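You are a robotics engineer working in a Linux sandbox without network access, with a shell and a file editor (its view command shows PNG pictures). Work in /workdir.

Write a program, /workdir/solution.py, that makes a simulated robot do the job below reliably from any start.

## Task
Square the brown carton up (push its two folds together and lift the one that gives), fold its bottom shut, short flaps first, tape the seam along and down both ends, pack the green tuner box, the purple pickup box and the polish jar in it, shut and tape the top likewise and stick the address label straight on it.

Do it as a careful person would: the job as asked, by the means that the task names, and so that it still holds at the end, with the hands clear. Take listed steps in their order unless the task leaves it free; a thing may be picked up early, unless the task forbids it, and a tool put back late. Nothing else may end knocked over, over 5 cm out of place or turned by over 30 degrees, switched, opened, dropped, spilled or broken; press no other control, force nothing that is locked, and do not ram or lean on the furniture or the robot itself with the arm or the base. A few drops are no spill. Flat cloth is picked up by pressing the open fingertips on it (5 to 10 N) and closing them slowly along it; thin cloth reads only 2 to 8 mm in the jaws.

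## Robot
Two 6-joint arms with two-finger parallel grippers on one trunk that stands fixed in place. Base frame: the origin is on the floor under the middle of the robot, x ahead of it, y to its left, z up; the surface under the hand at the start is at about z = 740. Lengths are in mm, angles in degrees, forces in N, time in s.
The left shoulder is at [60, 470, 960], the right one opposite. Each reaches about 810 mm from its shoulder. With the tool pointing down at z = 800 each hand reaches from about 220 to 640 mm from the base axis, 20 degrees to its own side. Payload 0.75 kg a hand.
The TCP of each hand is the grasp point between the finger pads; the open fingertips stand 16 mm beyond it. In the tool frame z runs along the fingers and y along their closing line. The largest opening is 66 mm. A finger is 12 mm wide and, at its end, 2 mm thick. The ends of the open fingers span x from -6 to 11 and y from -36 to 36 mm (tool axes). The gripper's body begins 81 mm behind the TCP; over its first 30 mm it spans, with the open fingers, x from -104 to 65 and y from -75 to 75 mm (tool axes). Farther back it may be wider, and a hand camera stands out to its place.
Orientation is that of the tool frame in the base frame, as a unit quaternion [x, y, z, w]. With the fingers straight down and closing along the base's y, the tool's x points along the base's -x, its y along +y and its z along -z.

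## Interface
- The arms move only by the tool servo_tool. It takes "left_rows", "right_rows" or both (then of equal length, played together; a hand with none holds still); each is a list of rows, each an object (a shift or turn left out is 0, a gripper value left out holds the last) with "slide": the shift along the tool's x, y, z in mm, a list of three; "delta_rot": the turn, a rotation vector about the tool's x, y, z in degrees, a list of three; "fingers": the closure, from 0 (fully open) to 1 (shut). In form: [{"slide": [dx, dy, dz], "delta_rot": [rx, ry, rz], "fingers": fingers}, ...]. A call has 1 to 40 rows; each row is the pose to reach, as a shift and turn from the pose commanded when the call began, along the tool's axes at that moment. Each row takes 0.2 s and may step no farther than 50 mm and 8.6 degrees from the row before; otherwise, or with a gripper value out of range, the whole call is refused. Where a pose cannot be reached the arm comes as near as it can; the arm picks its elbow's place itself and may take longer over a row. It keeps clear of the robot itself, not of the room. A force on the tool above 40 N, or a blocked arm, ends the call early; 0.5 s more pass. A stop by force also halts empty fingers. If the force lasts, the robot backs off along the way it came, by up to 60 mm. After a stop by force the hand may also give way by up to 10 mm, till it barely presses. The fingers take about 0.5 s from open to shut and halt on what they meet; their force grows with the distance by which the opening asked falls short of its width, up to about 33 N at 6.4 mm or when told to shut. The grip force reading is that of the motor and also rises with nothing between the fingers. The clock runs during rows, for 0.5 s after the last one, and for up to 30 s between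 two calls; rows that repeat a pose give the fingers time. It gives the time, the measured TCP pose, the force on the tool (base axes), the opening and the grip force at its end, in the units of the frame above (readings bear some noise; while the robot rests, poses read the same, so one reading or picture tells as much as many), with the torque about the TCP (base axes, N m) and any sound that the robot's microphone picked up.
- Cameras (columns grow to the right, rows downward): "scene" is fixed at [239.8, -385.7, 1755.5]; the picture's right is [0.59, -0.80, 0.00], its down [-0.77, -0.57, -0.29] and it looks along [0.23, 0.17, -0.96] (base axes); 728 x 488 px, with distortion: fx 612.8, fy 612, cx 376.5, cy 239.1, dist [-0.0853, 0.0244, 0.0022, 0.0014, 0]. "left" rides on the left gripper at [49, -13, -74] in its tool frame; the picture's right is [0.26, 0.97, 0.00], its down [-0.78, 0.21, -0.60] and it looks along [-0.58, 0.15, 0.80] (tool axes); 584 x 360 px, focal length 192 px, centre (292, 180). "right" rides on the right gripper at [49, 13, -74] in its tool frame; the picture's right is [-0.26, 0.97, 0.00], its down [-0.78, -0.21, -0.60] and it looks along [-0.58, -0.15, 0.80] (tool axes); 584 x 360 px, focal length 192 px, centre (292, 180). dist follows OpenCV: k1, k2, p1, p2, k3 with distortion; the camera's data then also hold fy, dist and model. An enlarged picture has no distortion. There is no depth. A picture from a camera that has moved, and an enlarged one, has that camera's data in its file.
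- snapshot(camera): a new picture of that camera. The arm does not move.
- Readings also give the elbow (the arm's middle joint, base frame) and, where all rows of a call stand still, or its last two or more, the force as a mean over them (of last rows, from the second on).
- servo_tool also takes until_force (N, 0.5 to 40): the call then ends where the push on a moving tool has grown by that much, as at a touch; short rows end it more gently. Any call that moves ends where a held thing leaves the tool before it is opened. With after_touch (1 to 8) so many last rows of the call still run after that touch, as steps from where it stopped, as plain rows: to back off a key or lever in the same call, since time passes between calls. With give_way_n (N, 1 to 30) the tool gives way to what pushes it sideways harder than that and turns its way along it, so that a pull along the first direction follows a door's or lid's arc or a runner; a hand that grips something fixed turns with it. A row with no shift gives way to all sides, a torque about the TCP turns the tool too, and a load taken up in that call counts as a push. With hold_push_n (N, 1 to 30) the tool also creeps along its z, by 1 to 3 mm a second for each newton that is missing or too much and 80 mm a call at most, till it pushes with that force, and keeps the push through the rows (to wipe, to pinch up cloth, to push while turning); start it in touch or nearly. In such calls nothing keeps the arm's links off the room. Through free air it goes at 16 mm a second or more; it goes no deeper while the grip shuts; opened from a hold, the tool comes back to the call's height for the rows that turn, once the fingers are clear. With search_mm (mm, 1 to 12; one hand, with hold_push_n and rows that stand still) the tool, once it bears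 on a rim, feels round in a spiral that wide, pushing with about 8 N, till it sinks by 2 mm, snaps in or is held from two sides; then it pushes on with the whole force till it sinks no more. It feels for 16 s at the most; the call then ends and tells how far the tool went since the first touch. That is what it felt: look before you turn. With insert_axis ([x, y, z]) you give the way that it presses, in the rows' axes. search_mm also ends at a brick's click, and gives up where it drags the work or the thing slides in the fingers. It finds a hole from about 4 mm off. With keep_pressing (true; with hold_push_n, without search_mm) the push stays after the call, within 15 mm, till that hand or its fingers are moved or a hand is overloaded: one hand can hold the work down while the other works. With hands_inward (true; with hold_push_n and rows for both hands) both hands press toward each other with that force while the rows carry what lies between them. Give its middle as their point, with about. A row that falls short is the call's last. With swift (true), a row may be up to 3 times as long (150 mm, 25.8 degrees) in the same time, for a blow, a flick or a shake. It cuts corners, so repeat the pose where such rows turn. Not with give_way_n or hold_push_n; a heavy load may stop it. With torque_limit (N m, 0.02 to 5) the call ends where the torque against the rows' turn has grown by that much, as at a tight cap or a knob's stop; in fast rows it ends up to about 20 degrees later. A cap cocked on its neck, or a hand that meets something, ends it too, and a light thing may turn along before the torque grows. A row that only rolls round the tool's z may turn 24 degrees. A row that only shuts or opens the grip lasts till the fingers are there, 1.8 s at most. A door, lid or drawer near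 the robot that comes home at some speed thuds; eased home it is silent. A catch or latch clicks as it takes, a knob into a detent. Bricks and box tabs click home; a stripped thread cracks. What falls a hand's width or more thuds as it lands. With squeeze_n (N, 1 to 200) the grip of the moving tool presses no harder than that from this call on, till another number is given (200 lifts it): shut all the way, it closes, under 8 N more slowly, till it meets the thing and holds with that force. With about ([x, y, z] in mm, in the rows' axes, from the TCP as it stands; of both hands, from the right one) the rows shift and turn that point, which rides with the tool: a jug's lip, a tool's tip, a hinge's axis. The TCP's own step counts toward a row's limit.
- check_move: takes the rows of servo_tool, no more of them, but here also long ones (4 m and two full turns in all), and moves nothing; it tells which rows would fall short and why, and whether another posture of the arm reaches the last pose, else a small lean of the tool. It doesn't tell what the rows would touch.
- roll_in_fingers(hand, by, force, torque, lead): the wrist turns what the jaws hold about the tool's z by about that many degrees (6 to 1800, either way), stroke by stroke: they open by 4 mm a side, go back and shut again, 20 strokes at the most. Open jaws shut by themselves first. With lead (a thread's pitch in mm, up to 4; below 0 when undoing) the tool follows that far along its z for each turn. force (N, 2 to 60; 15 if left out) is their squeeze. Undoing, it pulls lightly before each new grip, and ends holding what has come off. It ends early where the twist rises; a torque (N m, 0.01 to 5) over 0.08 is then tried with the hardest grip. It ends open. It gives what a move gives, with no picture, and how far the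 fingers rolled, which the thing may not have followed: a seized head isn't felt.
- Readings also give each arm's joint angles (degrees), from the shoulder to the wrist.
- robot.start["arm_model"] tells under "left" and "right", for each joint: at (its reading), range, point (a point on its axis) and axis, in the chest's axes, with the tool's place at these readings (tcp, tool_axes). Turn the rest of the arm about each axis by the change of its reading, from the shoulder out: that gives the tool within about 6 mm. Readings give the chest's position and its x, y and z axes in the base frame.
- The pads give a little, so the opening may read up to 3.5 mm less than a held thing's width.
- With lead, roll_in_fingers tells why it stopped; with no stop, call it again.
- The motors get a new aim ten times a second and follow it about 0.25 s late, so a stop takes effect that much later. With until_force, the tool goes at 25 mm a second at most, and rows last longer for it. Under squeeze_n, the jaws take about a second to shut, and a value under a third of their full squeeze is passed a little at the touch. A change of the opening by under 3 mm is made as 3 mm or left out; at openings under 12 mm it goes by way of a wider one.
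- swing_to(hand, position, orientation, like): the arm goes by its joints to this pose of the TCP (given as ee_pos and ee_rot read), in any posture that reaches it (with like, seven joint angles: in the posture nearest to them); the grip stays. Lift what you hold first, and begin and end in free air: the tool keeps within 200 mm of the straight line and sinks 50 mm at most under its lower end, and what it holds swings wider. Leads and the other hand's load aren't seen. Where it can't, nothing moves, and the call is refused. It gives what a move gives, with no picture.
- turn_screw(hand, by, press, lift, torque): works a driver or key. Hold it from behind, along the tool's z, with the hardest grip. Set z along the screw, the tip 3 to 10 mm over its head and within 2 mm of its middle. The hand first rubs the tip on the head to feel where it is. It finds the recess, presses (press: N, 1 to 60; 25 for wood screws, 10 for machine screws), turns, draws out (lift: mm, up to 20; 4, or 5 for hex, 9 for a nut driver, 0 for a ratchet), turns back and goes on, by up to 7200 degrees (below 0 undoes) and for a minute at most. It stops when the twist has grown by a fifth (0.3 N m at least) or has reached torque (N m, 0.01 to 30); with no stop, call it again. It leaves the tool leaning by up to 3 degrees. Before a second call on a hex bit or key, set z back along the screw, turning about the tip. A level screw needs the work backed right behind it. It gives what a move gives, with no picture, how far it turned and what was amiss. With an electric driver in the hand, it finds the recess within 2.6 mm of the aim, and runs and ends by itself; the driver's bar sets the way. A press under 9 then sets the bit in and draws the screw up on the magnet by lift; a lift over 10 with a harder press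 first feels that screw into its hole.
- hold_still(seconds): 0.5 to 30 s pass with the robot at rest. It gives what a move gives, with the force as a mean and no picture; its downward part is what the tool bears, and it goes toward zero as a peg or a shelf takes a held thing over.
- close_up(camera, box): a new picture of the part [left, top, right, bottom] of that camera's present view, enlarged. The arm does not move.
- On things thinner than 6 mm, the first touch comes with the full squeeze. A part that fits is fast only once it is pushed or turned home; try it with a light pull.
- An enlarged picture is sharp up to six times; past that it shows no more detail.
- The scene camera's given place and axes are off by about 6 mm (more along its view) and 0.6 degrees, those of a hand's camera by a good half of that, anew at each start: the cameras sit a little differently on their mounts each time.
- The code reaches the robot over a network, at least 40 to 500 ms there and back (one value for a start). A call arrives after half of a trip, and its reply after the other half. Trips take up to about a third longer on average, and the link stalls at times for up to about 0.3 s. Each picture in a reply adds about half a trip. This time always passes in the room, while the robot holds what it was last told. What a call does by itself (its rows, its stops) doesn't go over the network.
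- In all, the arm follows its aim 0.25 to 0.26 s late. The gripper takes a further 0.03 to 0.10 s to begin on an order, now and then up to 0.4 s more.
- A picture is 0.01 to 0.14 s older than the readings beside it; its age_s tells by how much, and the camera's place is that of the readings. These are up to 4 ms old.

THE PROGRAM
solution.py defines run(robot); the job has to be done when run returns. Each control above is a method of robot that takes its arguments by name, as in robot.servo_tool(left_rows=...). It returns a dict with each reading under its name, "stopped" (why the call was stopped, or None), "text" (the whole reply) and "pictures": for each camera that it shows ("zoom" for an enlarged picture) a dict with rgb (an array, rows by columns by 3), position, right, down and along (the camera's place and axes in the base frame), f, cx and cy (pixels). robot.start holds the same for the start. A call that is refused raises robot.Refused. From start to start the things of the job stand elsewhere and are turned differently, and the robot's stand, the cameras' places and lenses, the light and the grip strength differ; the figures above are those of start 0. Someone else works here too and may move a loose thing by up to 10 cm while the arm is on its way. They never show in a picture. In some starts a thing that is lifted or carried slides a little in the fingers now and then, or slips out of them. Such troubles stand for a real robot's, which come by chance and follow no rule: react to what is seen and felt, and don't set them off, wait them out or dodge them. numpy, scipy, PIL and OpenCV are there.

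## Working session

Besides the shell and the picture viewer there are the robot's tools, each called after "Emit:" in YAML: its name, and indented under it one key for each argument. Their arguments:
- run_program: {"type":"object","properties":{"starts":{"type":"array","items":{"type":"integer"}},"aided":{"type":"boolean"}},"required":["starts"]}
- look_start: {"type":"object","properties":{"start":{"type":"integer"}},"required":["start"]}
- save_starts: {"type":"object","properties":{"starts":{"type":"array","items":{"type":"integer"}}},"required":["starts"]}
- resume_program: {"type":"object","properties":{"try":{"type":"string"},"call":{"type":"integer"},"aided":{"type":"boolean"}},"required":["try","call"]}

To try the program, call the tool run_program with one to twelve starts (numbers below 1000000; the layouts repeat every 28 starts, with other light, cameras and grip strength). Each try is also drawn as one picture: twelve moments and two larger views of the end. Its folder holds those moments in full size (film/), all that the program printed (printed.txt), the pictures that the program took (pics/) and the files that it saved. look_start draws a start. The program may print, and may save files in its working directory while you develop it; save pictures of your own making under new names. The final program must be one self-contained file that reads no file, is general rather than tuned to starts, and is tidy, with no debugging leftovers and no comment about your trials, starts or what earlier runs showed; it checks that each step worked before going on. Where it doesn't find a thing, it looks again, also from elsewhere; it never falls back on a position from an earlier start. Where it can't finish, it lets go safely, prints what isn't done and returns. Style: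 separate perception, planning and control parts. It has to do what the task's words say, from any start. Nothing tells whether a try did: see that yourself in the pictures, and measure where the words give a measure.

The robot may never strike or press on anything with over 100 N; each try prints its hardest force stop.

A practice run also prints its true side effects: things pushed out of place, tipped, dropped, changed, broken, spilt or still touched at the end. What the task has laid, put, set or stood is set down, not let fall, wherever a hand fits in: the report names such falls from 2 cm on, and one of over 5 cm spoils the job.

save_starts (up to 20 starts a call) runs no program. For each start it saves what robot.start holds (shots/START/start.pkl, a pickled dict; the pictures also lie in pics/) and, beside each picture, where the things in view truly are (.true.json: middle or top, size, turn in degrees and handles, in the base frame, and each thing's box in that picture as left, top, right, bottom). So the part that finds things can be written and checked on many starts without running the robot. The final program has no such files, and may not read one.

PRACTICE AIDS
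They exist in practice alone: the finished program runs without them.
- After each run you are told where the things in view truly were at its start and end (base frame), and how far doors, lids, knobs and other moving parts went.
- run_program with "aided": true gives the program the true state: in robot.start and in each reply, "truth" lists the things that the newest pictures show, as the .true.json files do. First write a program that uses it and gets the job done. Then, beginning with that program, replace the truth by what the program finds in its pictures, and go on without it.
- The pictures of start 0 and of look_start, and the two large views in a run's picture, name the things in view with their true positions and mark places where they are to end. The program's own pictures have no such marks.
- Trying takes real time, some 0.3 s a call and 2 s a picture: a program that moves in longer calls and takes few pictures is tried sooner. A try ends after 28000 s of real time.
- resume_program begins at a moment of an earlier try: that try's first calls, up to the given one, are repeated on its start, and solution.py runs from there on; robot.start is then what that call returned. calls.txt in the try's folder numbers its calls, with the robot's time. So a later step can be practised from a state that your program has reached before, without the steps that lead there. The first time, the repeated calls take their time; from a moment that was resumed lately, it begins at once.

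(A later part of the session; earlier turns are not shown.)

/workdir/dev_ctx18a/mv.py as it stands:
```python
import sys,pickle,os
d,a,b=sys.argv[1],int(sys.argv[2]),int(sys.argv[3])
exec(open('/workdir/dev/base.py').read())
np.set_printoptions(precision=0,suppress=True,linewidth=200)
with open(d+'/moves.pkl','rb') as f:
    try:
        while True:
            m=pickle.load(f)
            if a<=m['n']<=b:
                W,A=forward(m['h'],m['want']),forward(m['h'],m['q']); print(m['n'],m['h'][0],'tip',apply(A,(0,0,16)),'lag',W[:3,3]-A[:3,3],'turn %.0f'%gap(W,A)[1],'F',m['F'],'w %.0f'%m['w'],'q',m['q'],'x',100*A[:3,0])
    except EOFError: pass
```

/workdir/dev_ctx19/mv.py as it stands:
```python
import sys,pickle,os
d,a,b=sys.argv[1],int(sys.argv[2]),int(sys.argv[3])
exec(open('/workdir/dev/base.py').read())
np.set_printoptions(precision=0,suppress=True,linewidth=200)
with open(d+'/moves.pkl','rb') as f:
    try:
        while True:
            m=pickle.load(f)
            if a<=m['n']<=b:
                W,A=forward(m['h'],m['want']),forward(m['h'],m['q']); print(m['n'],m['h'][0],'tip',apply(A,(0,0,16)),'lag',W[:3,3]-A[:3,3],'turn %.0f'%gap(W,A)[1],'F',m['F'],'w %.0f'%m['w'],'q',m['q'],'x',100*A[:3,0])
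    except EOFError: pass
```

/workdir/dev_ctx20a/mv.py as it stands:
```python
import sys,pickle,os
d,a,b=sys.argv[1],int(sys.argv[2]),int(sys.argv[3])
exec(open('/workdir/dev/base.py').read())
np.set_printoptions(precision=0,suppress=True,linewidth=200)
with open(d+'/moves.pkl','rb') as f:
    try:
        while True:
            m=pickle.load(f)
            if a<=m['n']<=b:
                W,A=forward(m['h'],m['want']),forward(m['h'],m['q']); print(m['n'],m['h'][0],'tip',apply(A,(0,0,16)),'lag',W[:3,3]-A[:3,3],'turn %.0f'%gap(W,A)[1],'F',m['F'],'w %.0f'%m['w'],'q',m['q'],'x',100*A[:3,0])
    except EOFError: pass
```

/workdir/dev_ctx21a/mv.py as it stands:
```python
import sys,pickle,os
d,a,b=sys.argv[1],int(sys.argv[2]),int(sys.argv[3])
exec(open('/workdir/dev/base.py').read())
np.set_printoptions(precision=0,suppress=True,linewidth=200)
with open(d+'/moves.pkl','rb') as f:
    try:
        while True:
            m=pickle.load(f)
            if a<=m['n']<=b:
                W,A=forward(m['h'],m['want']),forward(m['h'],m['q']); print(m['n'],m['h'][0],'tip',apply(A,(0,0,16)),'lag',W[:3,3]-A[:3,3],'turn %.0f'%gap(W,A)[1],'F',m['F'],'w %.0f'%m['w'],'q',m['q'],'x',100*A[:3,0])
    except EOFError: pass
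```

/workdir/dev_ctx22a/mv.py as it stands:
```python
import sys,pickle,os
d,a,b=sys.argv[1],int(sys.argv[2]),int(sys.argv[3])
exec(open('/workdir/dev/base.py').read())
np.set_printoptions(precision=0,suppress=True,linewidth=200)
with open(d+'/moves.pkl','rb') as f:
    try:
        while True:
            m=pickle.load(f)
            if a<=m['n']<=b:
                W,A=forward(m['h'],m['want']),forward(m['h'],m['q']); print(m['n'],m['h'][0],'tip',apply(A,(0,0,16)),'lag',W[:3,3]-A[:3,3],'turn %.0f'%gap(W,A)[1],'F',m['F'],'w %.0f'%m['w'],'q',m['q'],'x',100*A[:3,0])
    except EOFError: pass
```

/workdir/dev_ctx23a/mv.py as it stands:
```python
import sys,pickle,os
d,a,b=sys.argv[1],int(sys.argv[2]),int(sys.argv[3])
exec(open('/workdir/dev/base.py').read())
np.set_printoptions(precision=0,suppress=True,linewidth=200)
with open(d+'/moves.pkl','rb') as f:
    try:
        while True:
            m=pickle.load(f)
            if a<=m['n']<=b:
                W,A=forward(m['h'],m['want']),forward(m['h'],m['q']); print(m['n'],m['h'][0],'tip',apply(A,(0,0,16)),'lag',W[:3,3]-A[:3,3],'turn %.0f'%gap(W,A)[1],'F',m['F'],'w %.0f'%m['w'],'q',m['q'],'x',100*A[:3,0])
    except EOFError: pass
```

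```bash
cd /workdir; sed -n 520,800p dev/job.py
```

```text
        if rig.arm['left'].push[2] < -11:
            rig.move('left', left_push(H, grasp, 100), push=-9 * Z)
        self.ease_off('left')

    def bend_back(self, grasp):
        """The left hand levers the back flap over the short ones, and pinches its foot; gives the hinge that it went by."""
        rig = self.rig
        for attempt in range(3):
            self.ease_off('left')
            H = self.carton.hinge('back') @ pose(4 * attempt * Z)
            rig.play({'left': [lever_pose(H, grasp, turn) for turn in (0, 0, *np.linspace(0, LEVERED, 5))]}, {'left': 1 - 22 / 66},
                     push={'left': min(rig.arm['left'].push[2], -6) * Z}, loose=True)
            rig.play({'left': [low_pinch(H, grasp, a) for a in (LEVERED, LEVERED, *np.linspace(LEVERED, PINCH_FOLD, 7))]}, {'left': 1},
                     push={'left': -4 * Z}, loose=True)
            if rig.arm['left'].width < 6:
                return H
            rig.move('left', lever_pose(H, grasp, LEVERED), fingers=1 - 22 / 66, loose=True)
            rig.move('left', lever_pose(H, grasp, 0), loose=True)
            self.follow_carton()
        raise Trouble('the back flap does not bend')

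    def take_over(self, grasp):
        """The right hand pinches the half bent back flap; gives its hinge."""
        rig = self.rig
        self.carton.values[4:] = 92, 0, 92, 50
        for _ in range(3):
            rig.move('right', high_pinch(self.carton.hinge('back'), grasp, 50, 50) @ pose((0, 0, -55)), fingers=0.35)
            self.follow_carton()
            H = self.carton.hinge('back')
            rig.move('right', high_pinch(H, grasp, 50, 50) @ pose((0, 0, -45)), high_pinch(H, grasp, 50, 50), mm=12)
            rig.grip('right', 1)
            if self.holds('right', CARD):
                return H
            rig.grip('right', 0.35)
        raise Trouble('the back flap could not be taken over')

    def hand_over(self, low, pin, high):
        """The left hand bends the back flap over the short ones and leaves it to the right one; gives its hinge."""
        rig, lifted = self.rig, pin_path(self.carton, pin)[1]
        held = self.bend_back(low)
        rig.move('right', lifted, shifted(lifted, 30 * Z - 45 * held[:3, 0]), mm=20, push=0 * Z)
        H = self.take_over(high)
        rows = [(10, 0), (18, 0), (26, 0)] + [(26, back) for back in (5, 10, 17, 25, 35, 47, 60)]
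        path = [low_pinch(held, low, PINCH_FOLD - 3, *row) for row in rows]
        path += [shifted(path[-1], x * H[:3, 0]) for x in (10, 20, 30, 40)] + [shifted(path[-1], 40 * H[:3, 0] + z * Z) for z in (20, 40, 60)]
        rig.play({'left': path, 'right': [high_pinch(H, high, 54, 54)]}, {'left': [1 - row[0] / 66 for row in rows]},
                 push={'left': np.zeros((len(path), 3)), 'right': -4 * Z}, loose=True)
        self.busy.remove('left')
        return H

    def flatten(self, hand, H, grasp, rows, force):
        """Takes a hand on a long flap through rows of the flap's angle, the hand's turn and the opening, and presses."""
        self.rig.play({hand: [high_pinch(H, grasp, *row) for row in rows]}, {hand: [1 - row[2] / 66 * (row[2] > CARD) for row in rows]},
                      push={hand: [np.interp(row[0], (0, 54, 66, 91), (0, 4, 10, 13)) * -Z for row in rows]}, loose=True)
        self.press_down(hand, self.rig.goal(hand), force, force + 3)
        if self.rig.arm[hand].lag[2] > 9:
            raise Trouble('a long flap has slipped away')

    def fold_long(self, H, back, front):
        """Each hand lays its long flap flat while the other one keeps the carton from sliding; the left one ends on both."""
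        self.take_flap('left', 'front', lambda: (front[:3], front_flap_path(self.carton, front)), FROM_THE_END)
        for rows in (FLATTENING + TILTING, SHUTTING):
            self.flatten('right', H, back, rows, 13)
        self.carton.values[[4, 6, 7]] = 90
        self.follow_carton()
        H = self.carton.hinge('front')
        H = shifted(H, (self.rig.at('left') - high_pinch(H, front, 0, 0))[:3, 3] @ H[:3, 0] * H[:3, 0])
        self.flatten('left', H, front, [(a, a, CARD) for a in range(0, 56, 6)] + FLATTENING + STRADDLING, 19)
        self.carton.values[5] = 90

    def close_flaps(self):
        """Folds the upper flaps shut; where that goes wrong, lets them spring up and begins again."""
        for attempt in range(2):
            try:
                return self.fold_flaps(attempt > 0)
            except Trouble:
                self.let_go()
                self.watch(*HANDS)
                self.carton.values[4:] = 15
                self.see_carton(20.0, [Carton((*self.carton.values[:2], self.carton.values[2] + 90 - a, a, 15, 0, 15, 0), self.carton.z) for a in (70, 110)])
        self.fold_flaps(True)

    def fold_flaps(self, again):
        """Folds the short flaps and then the long ones; the left hand stays on the seam."""
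        rig, blocks = self.rig, self.blocks('carton')
        if self.carton.z == Carton.TOP_UP:
            self.open_flap('front')
        spot = plan_work(self.carton.z, blocks, self.carton.values[:2])
        there = standing(spot, self.carton.z)
        back, pin = best(BACK_GRASPS, lambda g: back_flap_cost(there, g, blocks), 'fold the back flap', 12), plan_pin(there, blocks)
        hold, way = best(FRONT_GRASPS, lambda g: front_flap_cost(there, g, blocks), 'fold the front flap', 12), plan_high_pinch(there, pin, blocks)
        grasp = self.take_right(spot, arm_blocks('left', posture('left', back_flap_path(there, back)[0]))[2:])
        self.pull_square(there, back, grasp)
        self.spread('left', 'back', back)
        self.fold_right(grasp)
        if again and self.carton.z == Carton.BOTTOM_UP:
            self.open_flap('front')
        self.take_flap('right', 'back', lambda: (best(BACK_HOLDS, lambda g: holding_cost(self.carton, g, blocks), 'hold the carton', 12), ()), FROM_NEAR)
        self.fold_left(back)
        self.leave_flap('right', FROM_NEAR)
        self.pin_right(pin)
        self.fold_long(self.hand_over(back, pin, way), way, hold)
        seam, clear = rig.goal('left'), rig.goal('right') @ pose(-35 * Z)
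        if rig.arm['left'].lag[2] < -3.5:
            rig.move('left', seam, push=-12 * Z)
        rig.move('right', shifted(rig.goal('right'), 2 * Z), push=0 * Z)
        rig.move('right', clear, shifted(clear, 60 * Z), mm=12)
        self.busy.remove('right')
        self.press_down('left', seam, 19, 22)

    def pick_gun(self):
        """Takes the tape gun up; gives the frame in which it was found lying."""
        rig, gun, arm, found = self.rig, self.things['tape gun'], self.rig.arm['right'], []
        for _ in range(2 * TRIES):
            before = gun.frame
            T = plan_gun(before, GUN_GRASP)
            self.travel('right', shifted(T, 110 * Z), 0.2, [T])
            if not self.see('right', gun) or gap(before, gun.frame)[0] > 20 or gap(before, gun.frame)[1] > 10:
                continue
            T, self.on_gun, found = gun.frame @ inv(before) @ T, GUN_GRASP, found + [gun.frame]
            if rig.lower('right', *(shifted(T, height * Z) for height in (45, 20, 0))):
                arm.load, arm.point = [(3, apply(inv(GUN_GRASP), (-15, -8, 0)), 3 * Z)], apply(inv(GUN_GRASP), ROLLER)
                self.held['right'] = apply(inv(GUN_GRASP), GUN)
                rig.grip('right', 1)
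                if self.lift('right', GUN_WIDTH, [shifted(T, 110 * Z)]):
                    return found[0]
            rig.move('right', shifted(T, 110 * Z))
        raise Trouble('the tape gun could not be taken up')

    def take_gun(self, U):
        """Brings the tape gun to the carton's right end; gives the frame in which it lay."""
        found, path = [], gun_path(U, TAPE_START + TAPE_OVER + TAPE_MIDDLE + TAPE_ALONG)
        for _ in range(TRIES):
            found.append(self.pick_gun())
            if self.carry('right', self.things['tape gun'], GUN_WIDTH, gun_pose(U, *GUN_SHOWN[0]), path):
                return found[0]
        raise Trouble('the tape gun keeps slipping')

    def return_gun(self, home):
        gun = self.things['tape gun']
        for _ in range(TRIES):
            first, *path, T = plan_laying(home, self.on_gun)
            if self.carry('right', gun, GUN_WIDTH, first, path + [T], path):
                self.put('right', T, 0.2)
                self.rig.move('right', shifted(T, 110 * Z))
                gun.values, gun.z = vec(*home[:2, 3], heading(home[:, 0])), TABLE
                self.see('right', gun)
            shift, turn = gap(gun.frame, home)
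            if shift < 22 and turn < 14:
                return
            self.pick_gun()
        raise Trouble('the tape gun could not be put back')

    def see_gun(self, U):
        """Shows the gun to the cameras beside the carton's right end, to learn how it lies in the fingers."""
        rig = self.rig
        for row in GUN_SHOWN:
            rig.move('right', gun_pose(U, *row, self.on_gun), mm=15)
            views = [self.sight.view(camera) for camera in ('left', 'scene')]
            for view in views:
                view.hide(self.carton.solids, 3)
            grasp, agreement = fit_gun(views, rig.at('right'), self.on_gun)
            if agreement > 0.35:
                self.on_gun = grasp
                return
        raise Trouble('the tape gun is not to be seen in the hand')

    def heard(self, sound):
        return bool(re.search(r'heard:.*\b' + sound, self.rig.reply['text']))

    def roll(self, U, rows, step=6.0):
        """Takes the roller through some rows."""
        arm, tool = self.rig.arm['right'], pose(-ROLLER) @ self.on_gun
        path, pushes = [arm.goal @ inv(tool)], [arm.push]
        for x, z, lean, along, up in rows:
            T, push = gun_pose(U, x, z, lean, pose(ROLLER)), U[:3, :3] @ vec(along, 0, up)
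            n = max(len(line(path[-1], T, step, 4)), int(np.linalg.norm(push - pushes[-1]) / 3) + 1)
            path += [blend(path[-1], T, (i + 1) / n) for i in range(n)]
            pushes += list(np.linspace(pushes[-1], push, n + 1)[1:])
        self.rig.play({'right': [T @ tool for T in path[1:]]}, push={'right': pushes[1:]}, loose=True)

    def roller(self, U):
        return apply(inv(U) @ self.rig.at('right') @ inv(self.on_gun), ROLLER)

    def feel_wall(self, U, row, slack):
        """Presses the roller on an end wall; gives the seam's frame, set right by where that wall is met."""
        self.roll(U, [row], 4)
        for most in (8, 4):
            off = self.roller(U)[0] - row[0]
            if abs(off) < slack:
                break
            U = shifted(U, np.clip(off, -most, most) * U[:3, 0])
            self.roll(U, [row], 4)
        return U

    def start_tape(self, U):
        """Presses the tape's end on the right end wall, and rolls up that wall."""
        rig = self.rig
        rig.move('right', *gun_path(U, TAPE_START, self.on_gun), mm=15, push=0 * Z)
        rig.trim('right')
        for _ in range(3):
            self.roll(U, [(*TAPE_UP[0][:3], 0, 0)], 4)
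            U = self.feel_wall(U, TAPE_UP[0], 3.5)
            self.roll(U, TAPE_UP[1:], 4)
            if self.heard('rip'):
                return U
            self.roll(U, TAPE_AGAIN)
            U = shifted(U, 4 * U[:3, 0])
        raise Trouble('the tape would not catch')

    def climb_on(self, U):
        """Takes the roller over the right end's edge, against the tape's pull, and on to the seam's middle."""
        for lift in (0, 7, 14):
            self.roll(shifted(U, lift * Z), TAPE_OVER[:-1])
            self.roll(U, TAPE_OVER[-1:])
            x, _, z = self.roller(U)
            if x > TAPE_OVER[-1][0] - 2 and z > 3:
                return self.roll(U, TAPE_MIDDLE)
        raise Trouble('the tape gun does not get onto the seam')

    def climb_off(self, U):
        """Rolls on till the roller has sunk over the left end's edge; gives the seam's frame, set right by that edge."""
        self.roll(U, TAPE_ALONG[1:], 7)
        x, *rest = TAPE_ALONG[-1]
        top = self.roller(U)[2]
        while self.roller(U)[2] > top - 4.5 and x < 150:
            top, x = max(top, self.roller(U)[2]), x + 4
            self.roll(U, [(x, *rest)])
        U = shifted(U, (self.roller(U)[0] - TAPE_DOWN[0][0]) * U[:3, 0])
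        for _ in range(4):
            self.roll(U, TAPE_DOWN[:1], 4)
            if self.roller(U)[2] < TAPE_DOWN[0][1] + 3:
                break
            U = shifted(U, 4 * U[:3, 0])
        return U

    def end_tape(self, U):
        """Rolls down the left end wall and cuts the tape."""
        for attempt in range(3):
            if attempt:
                U = shifted(U, -4 * U[:3, 0])
                self.roll(U, TAPE_DOWN[1:2], 4)
            U = self.feel_wall(U, TAPE_DOWN[1], 2.5)
            self.roll(U, TAPE_DOWN[2:], 4)
            if self.heard('rip') and self.roller(U)[0] > TAPE_DOWN[-1][0] - 6.5:
                break
        for row in TAPE_CUT:
            self.roll(U, [row])
            if self.heard('snap'):
                break
        self.rig.move('right', shifted(self.rig.goal('right'), 25 * U[:3, 0] + 10 * Z), push=0 * Z, mm=8)
        self.rig.move('right', *gun_path(U, TAPE_OFF, self.on_gun), mm=20)
        self.rig.arm['right'].bias[:] = 0

    def hold_seam(self):
        """The left hand presses on both long flaps at the seam's left end."""
        blocks = self.blocks('carton')
        grasp = best(FRONT_GRASPS, lambda g: front_flap_cost(self.carton, g, blocks), 'hold the seam', 12)
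        T = high_pinch(self.carton.hinge('front'), grasp, *STRADDLING[-1])
        self.travel('left', shifted(T, 40 * Z), 1 - STRADDLING[-1][2] / 66, [T])
        self.busy.append('left')
        self.rig.move('left', shifted(T, 10 * Z), mm=15)
        self.press_down('left', T, 19, 22)

    def steady(self, point, way):
        """The left hand goes from the seam to press on the back flap beside the gun's way."""
        rig = self.rig
        over, near, on = (reaching(self.carton.seam, np.add(point, d), way) for d in ((20, -10, 25), (0, 0, 6), (0, 0, -2)))
        rig.move('left', shifted(rig.goal('left'), 10 * Z), push=0 * Z, mm=3)
        rig.move('left', shifted(rig.goal('left'), 10 * Z + 25 * self.carton.seam[:3, 0]), mm=15)
        rig.move('left', over, near, fingers=1)
        rig.move('left', on, mm=2, push=-16 * Z)

    def lay_tape(self):
        """Draws a strip from the right end wall to the left one. The left hand stays on the seam till the tape holds it."""
        rig, U = self.rig, self.carton.seam
        steadying = plan_steadying(self.carton, self.blocks('carton'))
        if 'left' not in self.busy:
            self.hold_seam()
        home = self.take_gun(U)
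        self.see_gun(U)
```

```bash
cd /workdir; grep -n "^def \|^[A-Z_]* = \|^class " dev/plan.py; sed -n '/^def grasps_of/,/^def way_up/p' dev/plan.py; sed -n '/^def plan_gun/,/^def plan_laying/p' dev/plan.py; sed -n '/^def plan_laying/,/^def [a-z_]*(/p' dev/plan.py; cat dev/geo.py
```

```text
1:def grasps_of(name, tilts=(-30, -15, 0, 15, 30)):
9:def item_points(length, width, height):
13:def way_up(hand, T, held, blocks):
19:def above(T, height=105.0):
24:def pick_cost(hand, T, blocks):
28:def jaws_level(R):
34:def stop_pose(F, azimuth, flip):
40:def notch_pose(F, corner, preload=0.0, rise=0.0):
47:def lying(F, corner):
51:def edge_points(solids):
55:def room_for(carton, blocks):
60:OVERBENT = 134.0
63:STOPS = [(azimuth, flip) for azimuth in (-105, -90, -75, -60) for flip in (180, 0)]
66:def stop_cost(F, way, blocks):
72:def overbend_cost(F, slide, blocks):
78:def squarings(F, blocks):
86:def plan_flat(here, blocks, bother):
100:def plan_sliding(here, F, point):
106:def plan_swivelling(here, F, blocks):
117:def tipped(F, W, angle):
127:def tipping_pose(F, W, angle, grasp, back=0.0, turn=0.0):
133:def tipping_path(F, W, grasp):
138:def standing(spot, z=Carton.BOTTOM_UP):
142:def plan_tipping(F, blocks):
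155:def fingertip_pose(P, R, toward):
160:def reaching(U, point, way, toward=-Z):
165:def on_flap(H, angle, height, along=0.0):
170:def flap_pose(H, grasp, angle, turn, opening=CARD, height=62.0):
178:def fold_stages(pinched, end):
185:def flap_block(carton, side, angle=0.0, depth=80.0):
190:def short_fold_cost(carton, grasp, blocks):
198:SHORT_FOLD = 104.0
199:SHORT_GRASPS = [(along, lean, roll) for along in (-20, -10, 0, 10, 20) for lean in (-15, 0, 15) for roll in (0, 180)]
200:BACK_GRASPS = [(90, lean, 180) for lean in (42, 45, 48)]
201:FRONT_GRASPS = [(-x, -lean, 0, 0) for x, lean in ((99, 34), (97, 38), (95, 42))]
206:FLATTENING = [(56, 56, CARD), (61, 60, CARD), (62, 56, 8), (63, 49, 13), (64, 42, 18), (66, 34, 24), (68, 26, 30), (71, 18, 37),
208:TILTING = [(83, -3, 48), (87, -9, 48), (91, -14, 48)]
209:SHUTTING = [(91, -14, 39), (91, -14, 30), (91, -13, 21), (91, -9, 12), (91, -4, 5), (91, 0, 0)]
210:STRADDLING = [(83, 0, 48), (87, 0, 48), (91, 0, 48)]
211:SURFACE = 5.75
214:def spreading(lean):
220:def body_block(carton):
224:def crease_torque(angle, length):
229:def lever_pose(H, grasp, turn, opening=22.0):
234:def left_push(H, grasp, angle, radius=39.0, opening=40.0):
239:def low_pinch(H, grasp, angle, opening=CARD, back=0.0):
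245:def back_flap_path(carton, grasp):
252:def back_flap_cost(carton, grasp, blocks):
259:def high_pinch(H, grasp, angle, turn, opening=CARD):
265:def front_flap_path(carton, grasp):
270:def front_flap_cost(carton, grasp, blocks):
276:def plan_spreading(hand, carton, side, blocks):
288:BACK_HOLDS = [(-105, 30, 180), (-105, 15, 180), (-80, 15, 180), (-30, -30, 180), (-30, -45, 180)]
291:def holding_cost(carton, grasp, blocks):
297:def pin_path(carton, pin):
302:def plan_pin(carton, blocks):
314:def plan_high_pinch(carton, pin, blocks):
327:GUN_WIDTH = 22.0
328:GUN_GRASP = pose((-80, -22.5, -3), ry(-38) @ np.diag([1.0, -1, -1]))
331:GUN_SHOWN = [(-185, -20, -30), (-195, 20, -12), (-175, 30, -40)]
332:TAPE_START = [(-165, -46, -43, 0, 0), (-150, -46, -43, 0, 0)]
333:TAPE_UP = [(-135.5, -46, -43, 7, 0), (-135.5, -22, -43, 8, 2), (-135.5, 2, -42, 8, 3)]
334:TAPE_AGAIN = [(-148, 2, -43, 0, 0), (-148, -46, -43, 0, 0)]
335:TAPE_OVER = [(-134, 14, -38, 6, 4), (-129, 24, -30, 5, 4), (-118, 22, -22, 5, 1), (-110, 17, -16, 5, -4), (-98, 15, -12, 4, -8)]
336:TAPE_MIDDLE = [(-40, 17, -12, 3, -10), (20, 17, -12, 3, -10), (19, 17, -12, 0, -10)]
337:TAPE_ALONG = [(45, 17, -4, 3, -10), (75, 16, 18, 3, -10), (100, 14, 42, 2, -9), (112, 13, 50, 1, -9)]
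338:TAPE_DOWN = [(139.5, -7, 57, 0, -2), (135.5, -13, 60, -8, -3), (135.5, -30, 60, -8, -3), (135.5, -46, 56, -8, -3)]
339:TAPE_CUT = [(136, -47, 44, -5, -3), (138, -52, 37, -4, -3), (138, -60, 37, -4, -3), (138, -67, 37, -4, -3), (139, -74, 39, -4, -3)]
340:TAPE_OFF = [(168, -15, 40), (168, 30, 40), (145, 75, 40)]
343:def plan_gun(F, grasp):
355:def plan_laying(F, grasp):
371:def gun_pose(U, x, z, lean, grasp=GUN_GRASP):
378:def gun_path(U, rows, grasp=GUN_GRASP):
382:def bent_strain(path):
391:def tape_cost(carton):
395:def pressing_cost(carton):
399:def plan_steadying(carton, blocks):
415:def plan_work(z, blocks, near):
430:BALANCE = pose((0, 0, 24))
433:def carrying(M, hand, slope, roll):
441:def turning_over(start, middle, end, sense):
454:def carrying_path(rows, hand, first, last, roll):
461:def plan_turning(carton, blocks):
486:TURNING_SPOTS = [(430, -200, 12), (430, -140, 12), (390, -200, 12), (390, -140, 12), (390, -250, 12), (360, -220, 12)]
487:FLOOR = TABLE + 8.3
488:PACKING = {'polish jar': -58, 'green tuner box': 48, 'purple pickup box': 48}
491:def wall_blocks(carton):
496:def packed_frame(carton, spot, turn):
501:def packing_path(T):
505:def packing_cost(hand, T, blocks):
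510:def packings(hand, carton, name, spot, blocks):
524:ON_FEEDER = pose((-60, 0, FEEDER[2]))
527:def label_pose(F, pinch, slope, back=0.0, up=0.0):
533:def peeling_path(F, pinch, slope):
537:def laying_path(F, pinch, slope):
545:def label_place(carton, shift):
549:def plan_label(feeder, carton, blocks):
571:LAYING_SLOPES = (18, 26, 34, 44)
572:PINCHES = ((0, 20), (0, 0), (0, -20), (10, -35), (20, -50), (20, -65))
575:def plan_dabbing(F, laid):
def grasps_of(name, tilts=(-30, -15, 0, 15, 30)):
    """Tool poses on a thing that is to be packed, in its frame, each with what speaks against it."""
    jar = name not in BOXES
    return [(pose((along, 0, 26 + 0.3 * abs(lean)), rz(turn) @ ry(tilt) @ rot(X, lean) @ aim(-Z, Y)), abs(tilt) / 200 + abs(lean) / 40 + abs(along) / 150)
            for turn in range(0, 360, 20 if jar else 180) for tilt in tilts
            for lean in ((-12, 0, 12) if jar else (-10, -5, 0, 5, 10)) for along in ((0,) if jar else (-28, 0, 28))]


def item_points(length, width, height):
    return lattice(np.linspace(-length / 2, length / 2, 5), (-width / 2, width / 2), (0, height))


def way_up(hand, T, held, blocks):
def plan_gun(F, grasp):
    """The hand's pose on the lying gun, swivelled a little where the wrist needs that."""
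    T = F @ pose(29 * Z) @ grasp
    options = {turn: pose(T[:3, 3], rz(turn) @ T[:3, :3]) for turn in (0, -5, 5, -10, 10, -14, 14)}

    def cost(turn):
        T = options[turn]
        return strain('right', line(shifted(T, 120 * Z), T, 10)) + (turn / 16) ** 2

    return options[best(options, cost, 'reach the tape gun', 12)]


def plan_laying(F, grasp):
def plan_laying(F, grasp):
    """The hand's poses that bring the gun down head first, so that it lies level in the fingers only just over its place."""
    T = plan_gun(F, grasp)
    nose = T @ inv(grasp) @ pose(NOSE)

    def path(tilt):
        rows = [(tilt, 110), (tilt, 60), (tilt * 2 / 3, 55), (tilt / 3, 50), (0, 45), (0, 0)]
        return [shifted(nose @ pose(R=ry(turn)) @ inv(nose) @ T, height * Z) for turn, height in rows]

    def cost(tilt):
        first, *rest = path(tilt)
        return strain('right', route(first, rest, 20, 3)) + ((49 - tilt) / 30) ** 2

    return path(best(range(0, 50, 7), cost, 'lay the tape gun down', 16))


def gun_pose(U, x, z, lean, grasp=GUN_GRASP):
def clearance(path, blocks, opening=66.0):
    points = hand_points(opening)
    points = np.vstack([apply(T, points) for T in path])
    return min([999.0] + [float(b.distance(points).min()) for b in blocks])


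def ease(hand, path, flip=0):
    """How far, in degrees, an arm stays from its limits, its own body and a straight wrist along a path; below 0: out of reach."""
    first = postures(hand, path[0])
    qs = follow(hand, path, first[flip]) if first else None
    if qs is None or min(margin(q) for q in qs) < 0.5:
        return -99.0
    points = np.vstack([apply(T, hand_points()) for T in path])
    own = np.hypot(points[:, 0] - 60, points[:, 1] - 470 * SIDE[hand]).min() - 95
    step = np.abs(np.diff(qs, axis=0)).max() if len(qs) > 1 else 0
    return min(min(margin(q) for q in qs), (qs[:, 2].min() - 18), 160 - qs[:, 2].max(), np.abs(qs[:, 4]).min() - 4,
               PLATFORM.distance(points).min() - 8, POST.distance(points).min(), own, 60 - step)


def way_round(hand, qa, qb, blocks, held=None, attempt=0):
    """Joint angles that take an arm from qa to qb clear of the obstacles."""
    room = 25.0 + 15 * attempt
    points = hand_points() if held is None else np.vstack([hand_points(), held])
    blocks = blocks + [TOP, PLATFORM, POST, column(hand)]

    def free(q):
        _, fore, _, tool = links(hand, q)
        P = np.vstack([apply(tool, points), apply(fore, FOREARM)])
        return np.array([b.distance(P).min() for b in blocks]), tool[:3, 3]

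    (ca, pa), (cb, pb) = free(qa), free(qb)

    def steps(a, b):
        n = int(np.ceil(np.max(np.abs(b - a) / (3, 3, 4, 6, 6, 6)))) + 1
        return np.linspace(a, b, n + 1)[1:]

    def passable(a, b):
        qs = steps(a, b)
        for q in qs[np.argsort(np.arange(len(qs)) % 4, kind='stable')]:
            c, p = free(q)
            need = np.minimum(room, np.minimum(ca + 0.15 * np.linalg.norm(p - pa), cb + 0.15 * np.linalg.norm(p - pb)) - 3)
            if (c < need).any():
                return False
        return True

    def length(qs):
        return np.linalg.norm(np.diff(qs, axis=0) * (1, 1, 1, 0.6, 0.6, 0.4), axis=1).sum()

    if passable(qa, qb):
        return list(steps(qa, qb))
    rng = np.random.default_rng(attempt)
    low, high = vec(-25, -45, 20, -150, 8, -172), vec(100, 68, 150, 150, 118, 172)
    for spread in (0.5, 1.0, 1.6):
        near = [[q] + [v for v in (np.clip(q + spread * rng.normal((0, -14, 0, 0, -8, 0), (16, 14, 14, 14, 22, 14)), low, high)
                                   for _ in range(30)) if passable(q, v)] for q in (qa, qb)]
        for way in sorted(([qa, a, b, qb] for a in near[0] for b in near[1]), key=length)[:150]:
            if passable(way[1], way[2]):
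                return [q for a, b in zip(way, way[1:]) if a is not b for q in steps(a, b)]
    raise Trouble('the %s arm finds no way round' % hand)


def looking(hand, target, azimuth, down, distance, roll=0.0):
    """The pose in which a hand's camera sees a target beyond the fingertips, along the given direction."""
    R = level(azimuth, down, roll) @ ry(9)
    return pose(np.asarray(target, float) - distance * direction(azimuth, down) - R @ vec(49, -13 * SIDE[hand], -74), R)


def bearing(hand, point):
    return heading(np.asarray(point)[:2] - (60, 470 * SIDE[hand]))


def shortfall(value, enough, least):
    """0 where a margin is enough, 1 where it is the least that will do, and steeply more below that."""
    return (max(enough - value, 0) / (enough - least)) ** 2


def strain(hand, path):
    return shortfall(ease(hand, path), 20, 3)


def best(options, cost, what, limit=4.0):
    """The option of the least cost, which has to be under the limit."""
    value, option = min(((cost(o), o) for o in options), key=lambda pair: pair[0], default=(np.inf, None))
    if value > limit:
        raise Trouble('no way to %s' % what)
    return option
```

```bash
cd /workdir; python3 dev/mv.py runs/107_start255 306 316; grep -n -i "stop" runs/107_start255/log.txt | head -20
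```

```text
306 r tip [ 563. -426. 1094.] lag [-0.  0. -0.] turn 0 F [-19.  -5. -13.] w 22 q [ 12.  24.  49. -17.  96. 105.] x [ 14.  96. -23.]
308 r tip [ 585. -581. 1051.] lag [-1.  1. -2.] turn 0 F [-16.   2. -10.] w 22 q [-11.  31.  44.  -3.  94. 132.] x [80. 60.  8.]
310 r tip [ 651. -627.  930.] lag [ 0.  0. -0.] turn 0 F [-0. -0.  0.] w 22 q [-17.  44.  46.   7.  75. 156.] x [95. 10. 30.]
314 r tip [ 646. -631.  788.] lag [-12.   2. -20.] turn 2 F [3. 0. 1.] w 22 q [-21.  42.  87.  54.  21. 106.] x [75.  9. 65.]
315 r tip [ 645. -631.  775.] lag [-11.   2. -21.] turn 2 F [-6.  2.  2.] w 22 q [-21.  44.  87.  57.  20. 103.] x [75.  9. 65.]
316 r tip [ 645. -633.  775.] lag [-11.   5. -22.] turn 3 F [ 0. -1.  3.] w 53 q [-21.  44.  87.  58.  20. 102.] x [75.  8. 66.]
105:   !312 stopped in row 8 (right hand): the force on the tool passed its limit at 40 N (the readings are from after the stop); the commanded pose is now the measured one < _d2 carry
109:   !327 stopped in row 7 (right hand): the held thing left the tool; the commanded pose is now the measured one < _d2 lift pick_gun
114:   !340 stopped in row 9 (right hand): the force on the tool passed its limit at 40 N (the readings are from after the stop); the commanded pose is now the measured one < _d2 carry
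158:   !418 stopped in row 7 (right hand): the force on the tool passed its limit at 40 N (the readings are from after the stop); the commanded pose is now the measured one < _d2 carry
160:   !420 stopped in row 4 (right hand): the force on the tool passed its limit at 40 N (the readings are from after the stop); the commanded pose is now the measured one < _d2 put
```

```bash
cd /workdir; sed -n 100,125p runs/107_start255/log.txt | cut -c1-260; sed -n 155,165p runs/107_start255/log.txt | cut -c1-260; python3 dev/mv.py runs/107_start255 336 346;  python3 dev/mv.py runs/107_start255 414 424; cat dev/mv.py; sed -n 1,60p dev/dbg.py
```

```text
plan reach the tape gun 5 0.1
plan lay the tape gun d 21 0.9
   HAND way #307 c -34,-5,0 y64.0 t57 model t53 w 21.8 f 33.2 z 1109
   HAND way #309 c -33,-2,-2 y28.0 t39 model t35 w 21.8 f 32.5 z 1067
   HAND way #311 c -33,2,-3 y6.0 t25 model t21 w 21.8 f 32.7 z 946
   !312 stopped in row 8 (right hand): the force on the tool passed its limit at 40 N (the readings are from after the stop); the commanded pose is now the measured one < _d2 carry
   HAND put #313 c -34,2,-2 y7.0 t21 model t18 w 21.8 f 33.2 z 838
[put] #317 t=520 | R 639,-630,841 lag -5,1,-15 F -1,1,-7 w 53
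plan reach the tape gun 5 0.1
   !327 stopped in row 7 (right hand): the held thing left the tool; the commanded pose is now the measured one < _d2 lift pick_gun
plan reach the tape gun 5 0.1
   HAND picked #338 c -35,1,-6 y11.0 t3 model t1 w 21.8 f 33.1 z 868
plan reach the tape gun 5 0.2
plan lay the tape gun d 21 0.9
   !340 stopped in row 9 (right hand): the force on the tool passed its limit at 40 N (the readings are from after the stop); the commanded pose is now the measured one < _d2 carry
   HAND put #341 c -37,1,-4 y7.0 t20 model t18 w 21.8 f 33.2 z 835
[put] #345 t=552 | R 634,-627,836 lag -3,1,-13 F -1,1,-8 w 53
   returned 9,6 [673.0, -609.0, 769.0] 6.0 0
   see #355 0.92 383,-189,39,88,90,88,90,89 err 3,-5,-1,0
  TAPE True R 45,38,42,43,44,47,48,9,-1 L 82,78,78,79,77,76,56,-1,-1 T min 48
plan find room to work (400 -200 30) 1.0
   see #363 0.92 383,-189,39,88,90,88,90,89 err 3,-5,-1,0
plan steady the carton (55 130 40 0) 0.4
plan hold the seam (-97 -38 0 0) 0.4
   press l 2,-4,1 19
plan reach the tape gun 0 0.0
   HAND way #413 c -36,-3,2 y48.0 t42 model t42 w 21.8 f 32.9 z 1280
   HAND way #415 c -36,1,-1 y5.0 t16 model t17 w 21.8 f 32.7 z 1247
   HAND way #417 c -35,3,-2 y4.0 t21 model t21 w 21.8 f 33.5 z 944
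   !418 stopped in row 7 (right hand): the force on the tool passed its limit at 40 N (the readings are from after the stop); the commanded pose is now the measured one < _d2 carry
   HAND put #419 c -34,2,-1 y5.0 t20 model t20 w 21.8 f 32.0 z 847
   !420 stopped in row 4 (right hand): the force on the tool passed its limit at 40 N (the readings are from after the stop); the commanded pose is now the measured one < _d2 put
[put] #423 t=673 | R 651,-639,848 lag -4,2,-13 F -1,1,-8 w 53
   returned 17,4 [693.0, -617.0, 769.0] 8.0 0
   see #433 0.90 385,-190,39,87,90,88,90,89 err 3,-4,-1,0
  TAPE True R 47,42,44,43,43,49,42,8,0 L 81,81,79,78,77,76,54,-1,0 T min 48
plan find room to work (400 -200 30) 1.0
336 r tip [ 641. -655.  758.] lag [-1.  4. -4.] turn 1 F [-6.  3.  3.] w 22 q [-25.  48.  82.  52.  27. 103.] x [77. 14. 62.]
337 r tip [ 637. -651.  856.] lag [3. 0. 8.] turn 1 F [  0.   0. -11.] w 22 q [-25.  37.  80.  37.  37. 120.] x [78. 15. 61.]
339 r tip [ 647. -624.  931.] lag [ 0. -0. -1.] turn 0 F [-24.   6.  -8.] w 22 q [-17.  43.  48.   7.  74. 156.] x [95. 11. 30.]
342 r tip [ 640. -627.  785.] lag [ -9.   0. -20.] turn 2 F [ 3. -1.  0.] w 22 q [-21.  42.  89.  52.  21. 107.] x [76. 10. 64.]
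343 r tip [ 638. -626.  770.] lag [ -8.  -0. -18.] turn 2 F [-9.  4.  3.] w 22 q [-21.  43.  89.  58.  20. 102.] x [76.  9. 64.]
344 r tip [ 639. -628.  770.] lag [ -9.   1. -18.] turn 2 F [-8.  3.  4.] w 53 q [-21.  43.  89.  57.  19. 103.] x [76.  9. 64.]
345 r tip [ 634. -627.  836.] lag [ -3.   1. -13.] turn 2 F [-1.  1. -8.] w 53 q [-21.  35.  89.  42.  25. 119.] x [77.  8. 64.]
346 r tip [ 634. -627.  879.] lag [ -4.   1. -15.] turn 2 F [-1.  1. -7.] w 53 q [-21.  31.  88.  35.  30. 127.] x [76.  8. 64.]
414 r tip [ 679. -488. 1237.] lag [-1. -1. -3.] turn 1 F [ 0. -0. -1.] w 22 q [ -2.  30.  24.   0.  73. 172.] x [59. 13. 80.]
416 r tip [ 662. -637.  928.] lag [3. 1. 1.] turn 0 F [-19.   6.  -7.] w 22 q [-17.  48.  38.   6.  77. 158.] x [95.  6. 30.]
421 r tip [ 656. -640.  770.] lag [ -8.   3. -17.] turn 2 F [ 4. -1.  0.] w 22 q [-21.  46.  84.  51.  19. 110.] x [76.  6. 65.]
422 r tip [ 655. -640.  768.] lag [ -7.   3. -15.] turn 2 F [ 2. -1.  1.] w 53 q [-21.  46.  84.  52.  19. 110.] x [76.  5. 65.]
423 r tip [ 651. -639.  848.] lag [ -4.   2. -13.] turn 2 F [-1.  1. -8.] w 53 q [-21.  36.  84.  36.  26. 128.] x [76.  5. 65.]
424 r tip [ 651. -638.  879.] lag [ -4.   2. -14.] turn 2 F [-0.  1. -7.] w 53 q [-21.  33.  83.  32.  29. 132.] x [76.  5. 65.]
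import sys,pickle,os
d,a,b=sys.argv[1],int(sys.argv[2]),int(sys.argv[3])
exec(open('/workdir/dev/base.py').read())
np.set_printoptions(precision=0,suppress=True,linewidth=200)
with open(d+'/moves.pkl','rb') as f:
    try:
        while True:
            m=pickle.load(f)
            if a<=m['n']<=b:
                W,A=forward(m['h'],m['want']),forward(m['h'],m['q']); print(m['n'],m['h'][0],'tip',apply(A,(0,0,16)),'lag',W[:3,3]-A[:3,3],'turn %.0f'%gap(W,A)[1],'F',m['F'],'w %.0f'%m['w'],'q',m['q'],'x',100*A[:3,0])
    except EOFError: pass
import pickle, time, sys, builtins, base64, traceback
np.set_printoptions(precision=1, suppress=True, linewidth=200)
_log=open('log.txt','w')
def print(*a,**k):
    builtins.print(*a,**k,file=_log); _log.flush()
def I(v): return ','.join('%d'%round(x) for x in v)
BY_START={}; RESUME=None; STAGES=[]; TRUTH={}; JOB=None; VERBOSE=False
_notes=open('notes.txt','w')
_states=open('states.pkl','wb')
STOPS_SEEN=[]
class Proxy:
    def __init__(s,robot): s._r=robot; s.start=robot.start; s.n=0; s.Refused=getattr(robot,'Refused',KeyError)
    def __getattr__(s,k):
        f=getattr(s._r,k)
        def g(*a,**kw):
            r=f(*a,**kw); s.n+=1
            t=r.get('truth',[]); t=t if isinstance(t,list) else t.get('things',[])
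            for x in t: TRUTH[x['name'].replace('brown carton ','').replace(' flap','')]=dict(x,n=s.n)
            if r.get('stopped'):
                print('   !%d %s'%(s.n,r['stopped'][:230]),'<',' '.join(f.name for f in traceback.extract_stack()[::-1][2:8] if f.name not in('g','_d','drive','play','move')))
                if 'force' in r['stopped']:
                    STOPS_SEEN.append(s.n)
                    if len([n for n in STOPS_SEEN if n>s.n-12])==4: raise Trouble('dev: force stops')
            for l in r['text'].split('\n'):
                if l.startswith('heard'): (l.replace('rip','').replace('snap','').strip(', ')!='heard:') and print('   ',s.n,l[:60])
                elif k in('servo_tool','swing_to') and l.strip() and not re.match(r'(left|right)(_| joints allow)|t:|chest|stop',l): print('   note',s.n,l[:200])
            return r
        return g
def truth(tag='',fresh=True,cam='scene'):
    n0=JOB.rig.robot.n-(0 if fresh else 6)
    if fresh: JOB.rig.robot.snapshot(camera=cam)
    T={k:t for k,t in TRUTH.items() if t['n']>n0}; g=lambda n: '%d'%T[n]['now'] if n in T else '-'; o=[]
    if 'brown carton' in T: t=T['brown carton']; o.append('C %s y%s t%s'%(I(t['centre']),t.get('yaw'),t.get('tilt')))
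    o.append('wall '+(g('right wall') if 'right wall' in T else g('left wall')))
    for e in ('bottom','top'):
        v=[g('%s %s'%(k,e)) for k in ('left','right','front','back')]
        if any(x not in '-0' for x in v): o.append(e[0].upper()+'lrfb '+','.join(v))
    print('     ~',tag,'; '.join(o))
def show(tag='',*hands):
    rig=JOB.rig; r=rig.reply; s='[%s] #%d t=%.0f'%(tag,rig.robot.n,r['t'])
    for h in hands or HANDS:
        A=rig.arm[h]
        s+=' | %s %s lag %s F %s w %.0f'%(h[0].upper(),I(apply(A.at,(0,0,16))),I(A.lag),I(A.force),A.width)+(' q '+I(A.q) if margin(A.q)<15 or A.q[2]<45 else '')
    print(s)
def zoom(P,half,cam='scene'):
    v=JOB.sight.view(cam); u=v.project(np.asarray(P,float)); T=v.pose(); h=max(30,half*v.f[0]/max(30,(P-T[:3,3])@T[:3,2])); H,W=v.rgb.shape[:2]; h=min(h,H/2); w=h*W/H
    x,y=np.clip(u[0],w,W-w),np.clip(u[1],h,H-h); JOB.rig.robot.close_up(camera=cam,box=[int(x-w),int(y-h),int(x+w),int(y+h)])
TRUE={'tape gun':'red tape gun','flat carton':'brown carton'}
def err(t):
    x=TRUTH.get(TRUE.get(t.name,t.name))
    if x is None or t.values is None: return '?'
    p=np.array(x['centre'][:2],float); y=x['yaw']+(90 if t.name in('flat carton','label feeder') else 0)
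    if t.name=='tape gun': p=p+(rz(y)@vec(36,8,0))[:2]
    return I([*(t.values[:2]-p),0 if 'jar' in t.name else wrapped(t.values[2]-y,180)])
_locate=locate
def locate(views,thing,middle,reach):
    ok=_locate(views,thing,middle,reach)
    if not ok or VERBOSE: print('   locate #%d'%JOB.rig.robot.n,thing.name,ok,err(thing))
    return ok
def dump(name):
```

```bash
cd /workdir; sed -n 150,378p dev/base.py
```

```text
    """The joint angles along a path for an arm that begins at q; None where it is out of reach."""
    out = []
    for T in path:
        qs = postures(hand, T)
        if not qs:
            return None
        q = min(qs, key=lambda c: np.abs(c - q)[3:].sum())
        out.append(q)
    return np.array(out)


def nearest(hand, T, q):
    """The joint angles, not far from q, that give a pose; where it is just out of reach, those that come nearest to it."""
    low, high = np.maximum(LOW + 0.3, (-180, -180, 17, -180, -180, -180)), HIGH - 0.3
    exact = min(postures(hand, T), key=lambda c: np.abs(c - q)[3:].sum(), default=None)
    if exact is not None and (exact >= low).all() and (exact <= high).all() and np.abs(exact - q).max() < 90:
        return exact

    def miss(v):
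        D = inv(T) @ forward(hand, v)
        return np.concatenate([apply(D, (0, 0, 16)) - (0, 0, 16), 3 * rotvec(D[:3, :3]), 0.02 * (v - q)])

    found = least_squares(miss, np.clip(q, low + 0.1, high - 0.1), bounds=(low, high), max_nfev=30)
    if np.linalg.norm(found.fun[:6]) > 60:
        raise Trouble('the %s hand cannot reach' % hand)
    return found.x


STIFFNESS = vec(2.5, 5.0, 4.0, 1.0, 1.5, 0.5)


def torques(hand, q, loads):
    """Joint torques in N m from forces, each given as (link, point in the link's frame, force)."""
    frames, s = links(hand, q), SIDE[hand]
    upper, fore, wrist, tool = frames
    axes = np.array([-s * Z, upper[:3, 1], upper[:3, 1], -s * fore[:3, 2], wrist[:3, 1], -s * tool[:3, 2]])
    points = np.array([F[:3, 3] for F in (upper, upper, fore, wrist, wrist, tool)])
    total = np.zeros(6)
    for link, point, force in loads:
        n = (2, 4, 5, 6)[link]
        total[:n] += (axes * np.cross(apply(frames[link], point) - points, force)).sum(1)[:n] / 1000
    return total


WEIGHTS = [(0, (20, 0, 205), -7.75 * Z), (1, (0, 0, 186), -7.16 * Z), (2, (0, 0, 46), -1.13 * Z), (3, (-5, 0, -90), -5.89 * Z)]


def refined(hand, q, position):
    """Joint readings, made to agree with the finer reading of the hand's position."""
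    p = forward(hand, q)[:3, 3]
    J = np.column_stack([(forward(hand, q + 0.1 * e)[:3, 3] - p) / 0.1 for e in np.eye(6)])
    return q + J.T @ np.linalg.solve(J @ J.T + np.eye(3), np.asarray(position, float) - p)


class Arm:
    """One arm: where it truly is, where it is wanted, and the order that makes up for offsets, sag and friction."""

    def __init__(self, hand):
        self.hand = hand
        self.offset = np.zeros(6)
        self.bias = np.zeros(6)
        self.drag = np.zeros(6)
        self.push, self.point, self.load = np.zeros(3), vec(0, 0, 16), []
        self.read = self.want = self.sent = None
        self.in_step = False

    @property
    def q(self):
        return self.read + self.offset

    @property
    def at(self):
        return forward(self.hand, self.q)

    @property
    def goal(self):
        return forward(self.hand, self.want)

    @property
    def lag(self):
        return self.goal[:3, 3] - self.at[:3, 3]

    def stay(self):
        self.want, self.sent, self.drag, self.push = self.q, forward(self.hand, self.read), np.zeros(6), np.zeros(3)
        self.in_step = False

    def order(self, q, drag, push):
        weight = torques(self.hand, q, WEIGHTS)
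        sag = vec(0, 0.17, -0.1, 0, 0, 0) - vec(0, 0.25, 0, 0.79, 1.0, 0) * weight
        friction = vec(0.2, 0.56 + 0.07 * abs(weight[1]), 0.4, 0.23, 0.24, 0.2)
        effort = torques(self.hand, q, [(3, self.point, push)] + self.load) / STIFFNESS
        return np.clip(q - self.offset + sag + effort + self.bias + drag * friction, LOW + 0.3, HIGH - 0.3)

    def orders(self, qs, pushes):
        want, drag, out = self.want, self.drag, []
        for q, push in zip(qs, pushes):
            drag = np.clip(drag + (q - want) / 0.25, -1, 1)
            want = q
            out.append((want, drag, push, forward(self.hand, self.order(q, drag, push))))
        return out


class Rig:
    """The two arms, driven by true poses."""

    def __init__(self, robot):
        self.robot = robot
        self.arm = {h: Arm(h) for h in HANDS}
        self.take(robot.start)
        for arm in self.arm.values():
            arm.stay()

    def take(self, reply):
        short = re.search(r'.*out of reach.*', reply['text'])
        self.reply = reply = dict(reply, stopped=reply.get('stopped') or (short and short.group()))
        for h, arm in self.arm.items():
            arm.read = refined(h, np.delete(np.array(reply[h + '_joint angles'], float), 2), reply[h + '_ee_pos'])
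            arm.force = np.array(reply.get(h + '_mean force', reply[h + '_force']), float)
            arm.width = reply[h + '_grip_width']
        return reply

    def goal(self, hand):
        return self.arm[hand].goal

    def at(self, hand):
        return self.arm[hand].at

    def play(self, paths, fingers=None, **options):
        """Takes the hands through their poses, one pose a row."""
        joints = {h: list(accumulate(path, lambda q, T: nearest(h, T, q), initial=self.arm[h].want))[1:] for h, path in paths.items()}
        return self.drive(joints, fingers, **options)

    def drive(self, joints, fingers=None, push=None, loose=False, **options):
        """Plays joint angles; push gives the force that a hand is to exert at the end, or one for each row."""
        n, plan = max(len(qs) for qs in joints.values()), {}
        for h, qs in joints.items():
            arm = self.arm[h]
            forces = np.asarray((push or {}).get(h, arm.push), float)
            forces = np.linspace(arm.push, forces, n + 1)[1:] if forces.ndim == 1 else forces
            plan[h] = arm.orders(qs + qs[-1:] * (n - len(qs)), forces)
        grips = [{h: {'fingers': float(np.ravel(f)[min(i, np.size(f) - 1)])} for h, f in (fingers or {}).items()} for i in range(n)]
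        first = 0
        while first < n:
            steps, last, rows = [], {h: self.arm[h].sent for h in plan}, {}
            for i in range(first, min(first + 40, n)):
                k = max(len(line(last[h], plan[h][i][3], 48.0, 8.3)) for h in plan)
                steps += [(i, j + 1 == k, {h: blend(last[h], plan[h][i][3], (j + 1) / k) for h in plan}) for j in range(k)]
                last = steps[-1][2]
            for h in plan:
                moves = [(i, inv(self.arm[h].sent) @ sent[h]) for i, _, sent in steps[:40]]
                rows[h + '_rows'] = [{'slide': D[:3, 3].tolist(), 'delta_rot': rotvec(D[:3, :3]).tolist(), **grips[i].get(h, {})} for i, D in moves]
            reply = self.take(self.robot.servo_tool(**rows, **options))
            stop = reply['stopped'] or ''
            row = re.search(r'row (\d+)', stop)
            i, reached, sent = steps[min(int(row.group(1)) if row else 40, 40, len(steps)) - 1]
            first = i + reached
            for h in plan:
                self.arm[h].want, self.arm[h].drag, self.arm[h].push, self.arm[h].sent = *plan[h][i][:3], sent[h]
            if stop:
                self.recover(stop, plan)
                if not (loose and 'left the tool' in stop):
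                    break
        self.reply = reply
        return reply

    def recover(self, stop, moving):
        """After a stop both arms are told to stay where they are: one that was not at fault takes up its push again."""
        for h, arm in self.arm.items():
            if h + ' hand' in stop or list(moving) == [h]:
                arm.stay()
            elif 'out of reach' not in stop:
                arm.sent, arm.in_step = forward(h, arm.read), False
        for h, arm in self.arm.items():
            if h not in moving and arm.push.any() and 'out of reach' not in stop:
                self.drive({h: [arm.want]})

    def move(self, hand, *targets, mm=30.0, deg=7.0, fingers=None, push=None, **options):
        path = route(self.goal(hand), targets, mm, deg)
        return self.play({hand: path}, None if fingers is None else {hand: fingers}, push=None if push is None else {hand: push}, **options)

    def touch(self, hand, way, distance, give=4.0, step=3.0):
        """Steps on from free air till the hand stays behind by give; tells whether it met something."""
        arm, way = self.arm[hand], unit(way)
        least = np.inf
        for _ in range(int(np.ceil(distance / step))):
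            self.move(hand, shifted(arm.goal, step * way))
            least = min(least, arm.lag @ way)
            if self.reply['stopped'] or arm.lag @ way > least + give:
                return True
        return False

    def both(self, L, R, mm=30.0, deg=7.0, fingers=None, **options):
        ends = {'left': L, 'right': R}
        n = max(len(line(self.goal(h), T, mm, deg)) for h, T in ends.items())
        return self.play({h: [blend(self.goal(h), T, (i + 1) / n) for i in range(n)] for h, T in ends.items()}, fingers, **options)

    def grip(self, hand, closure, rows=3, **options):
        return self.drive({hand: [self.arm[hand].want] * rows}, {hand: closure}, **options)

    def swing(self, hand, q):
        arm = self.arm[hand]
        drag = np.clip((q - arm.q) / 0.25, -1, 1)
        order = arm.order(q, drag, np.zeros(3))
        T = forward(hand, order)
        try:
            reply = self.take(self.robot.swing_to(hand=hand, position=T[:3, 3].tolist(), like=np.insert(order, 2, 0.0).tolist(),
                                                  orientation=Rotation.from_matrix(T[:3, :3]).as_quat().tolist()))
        except self.robot.Refused:
            return arm.stay()
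        arm.want, arm.drag, arm.push, arm.sent, arm.in_step = q, drag, np.zeros(3), T, True
        if reply['stopped']:
            arm.stay()

    def lower(self, hand, *targets, mm=15.0):
        """Takes a hand down from pose to pose while nothing is in its way; tells whether it got through."""
        return all(not self.move(hand, T, mm=mm)['stopped'] and self.arm[hand].lag[2] > -9 for T in targets)

    def trim(self, hand):
        """In free air: takes what the arm still lags, as under a load, into its later orders."""
        arm = self.arm[hand]
        arm.bias = np.clip(arm.bias + arm.want - arm.q, -6, 6)


def route(A, targets, mm=30.0, deg=7.0):
    path = []
    for B in targets:
        path += line(A, B, mm, deg)
        A = B
    return path
```

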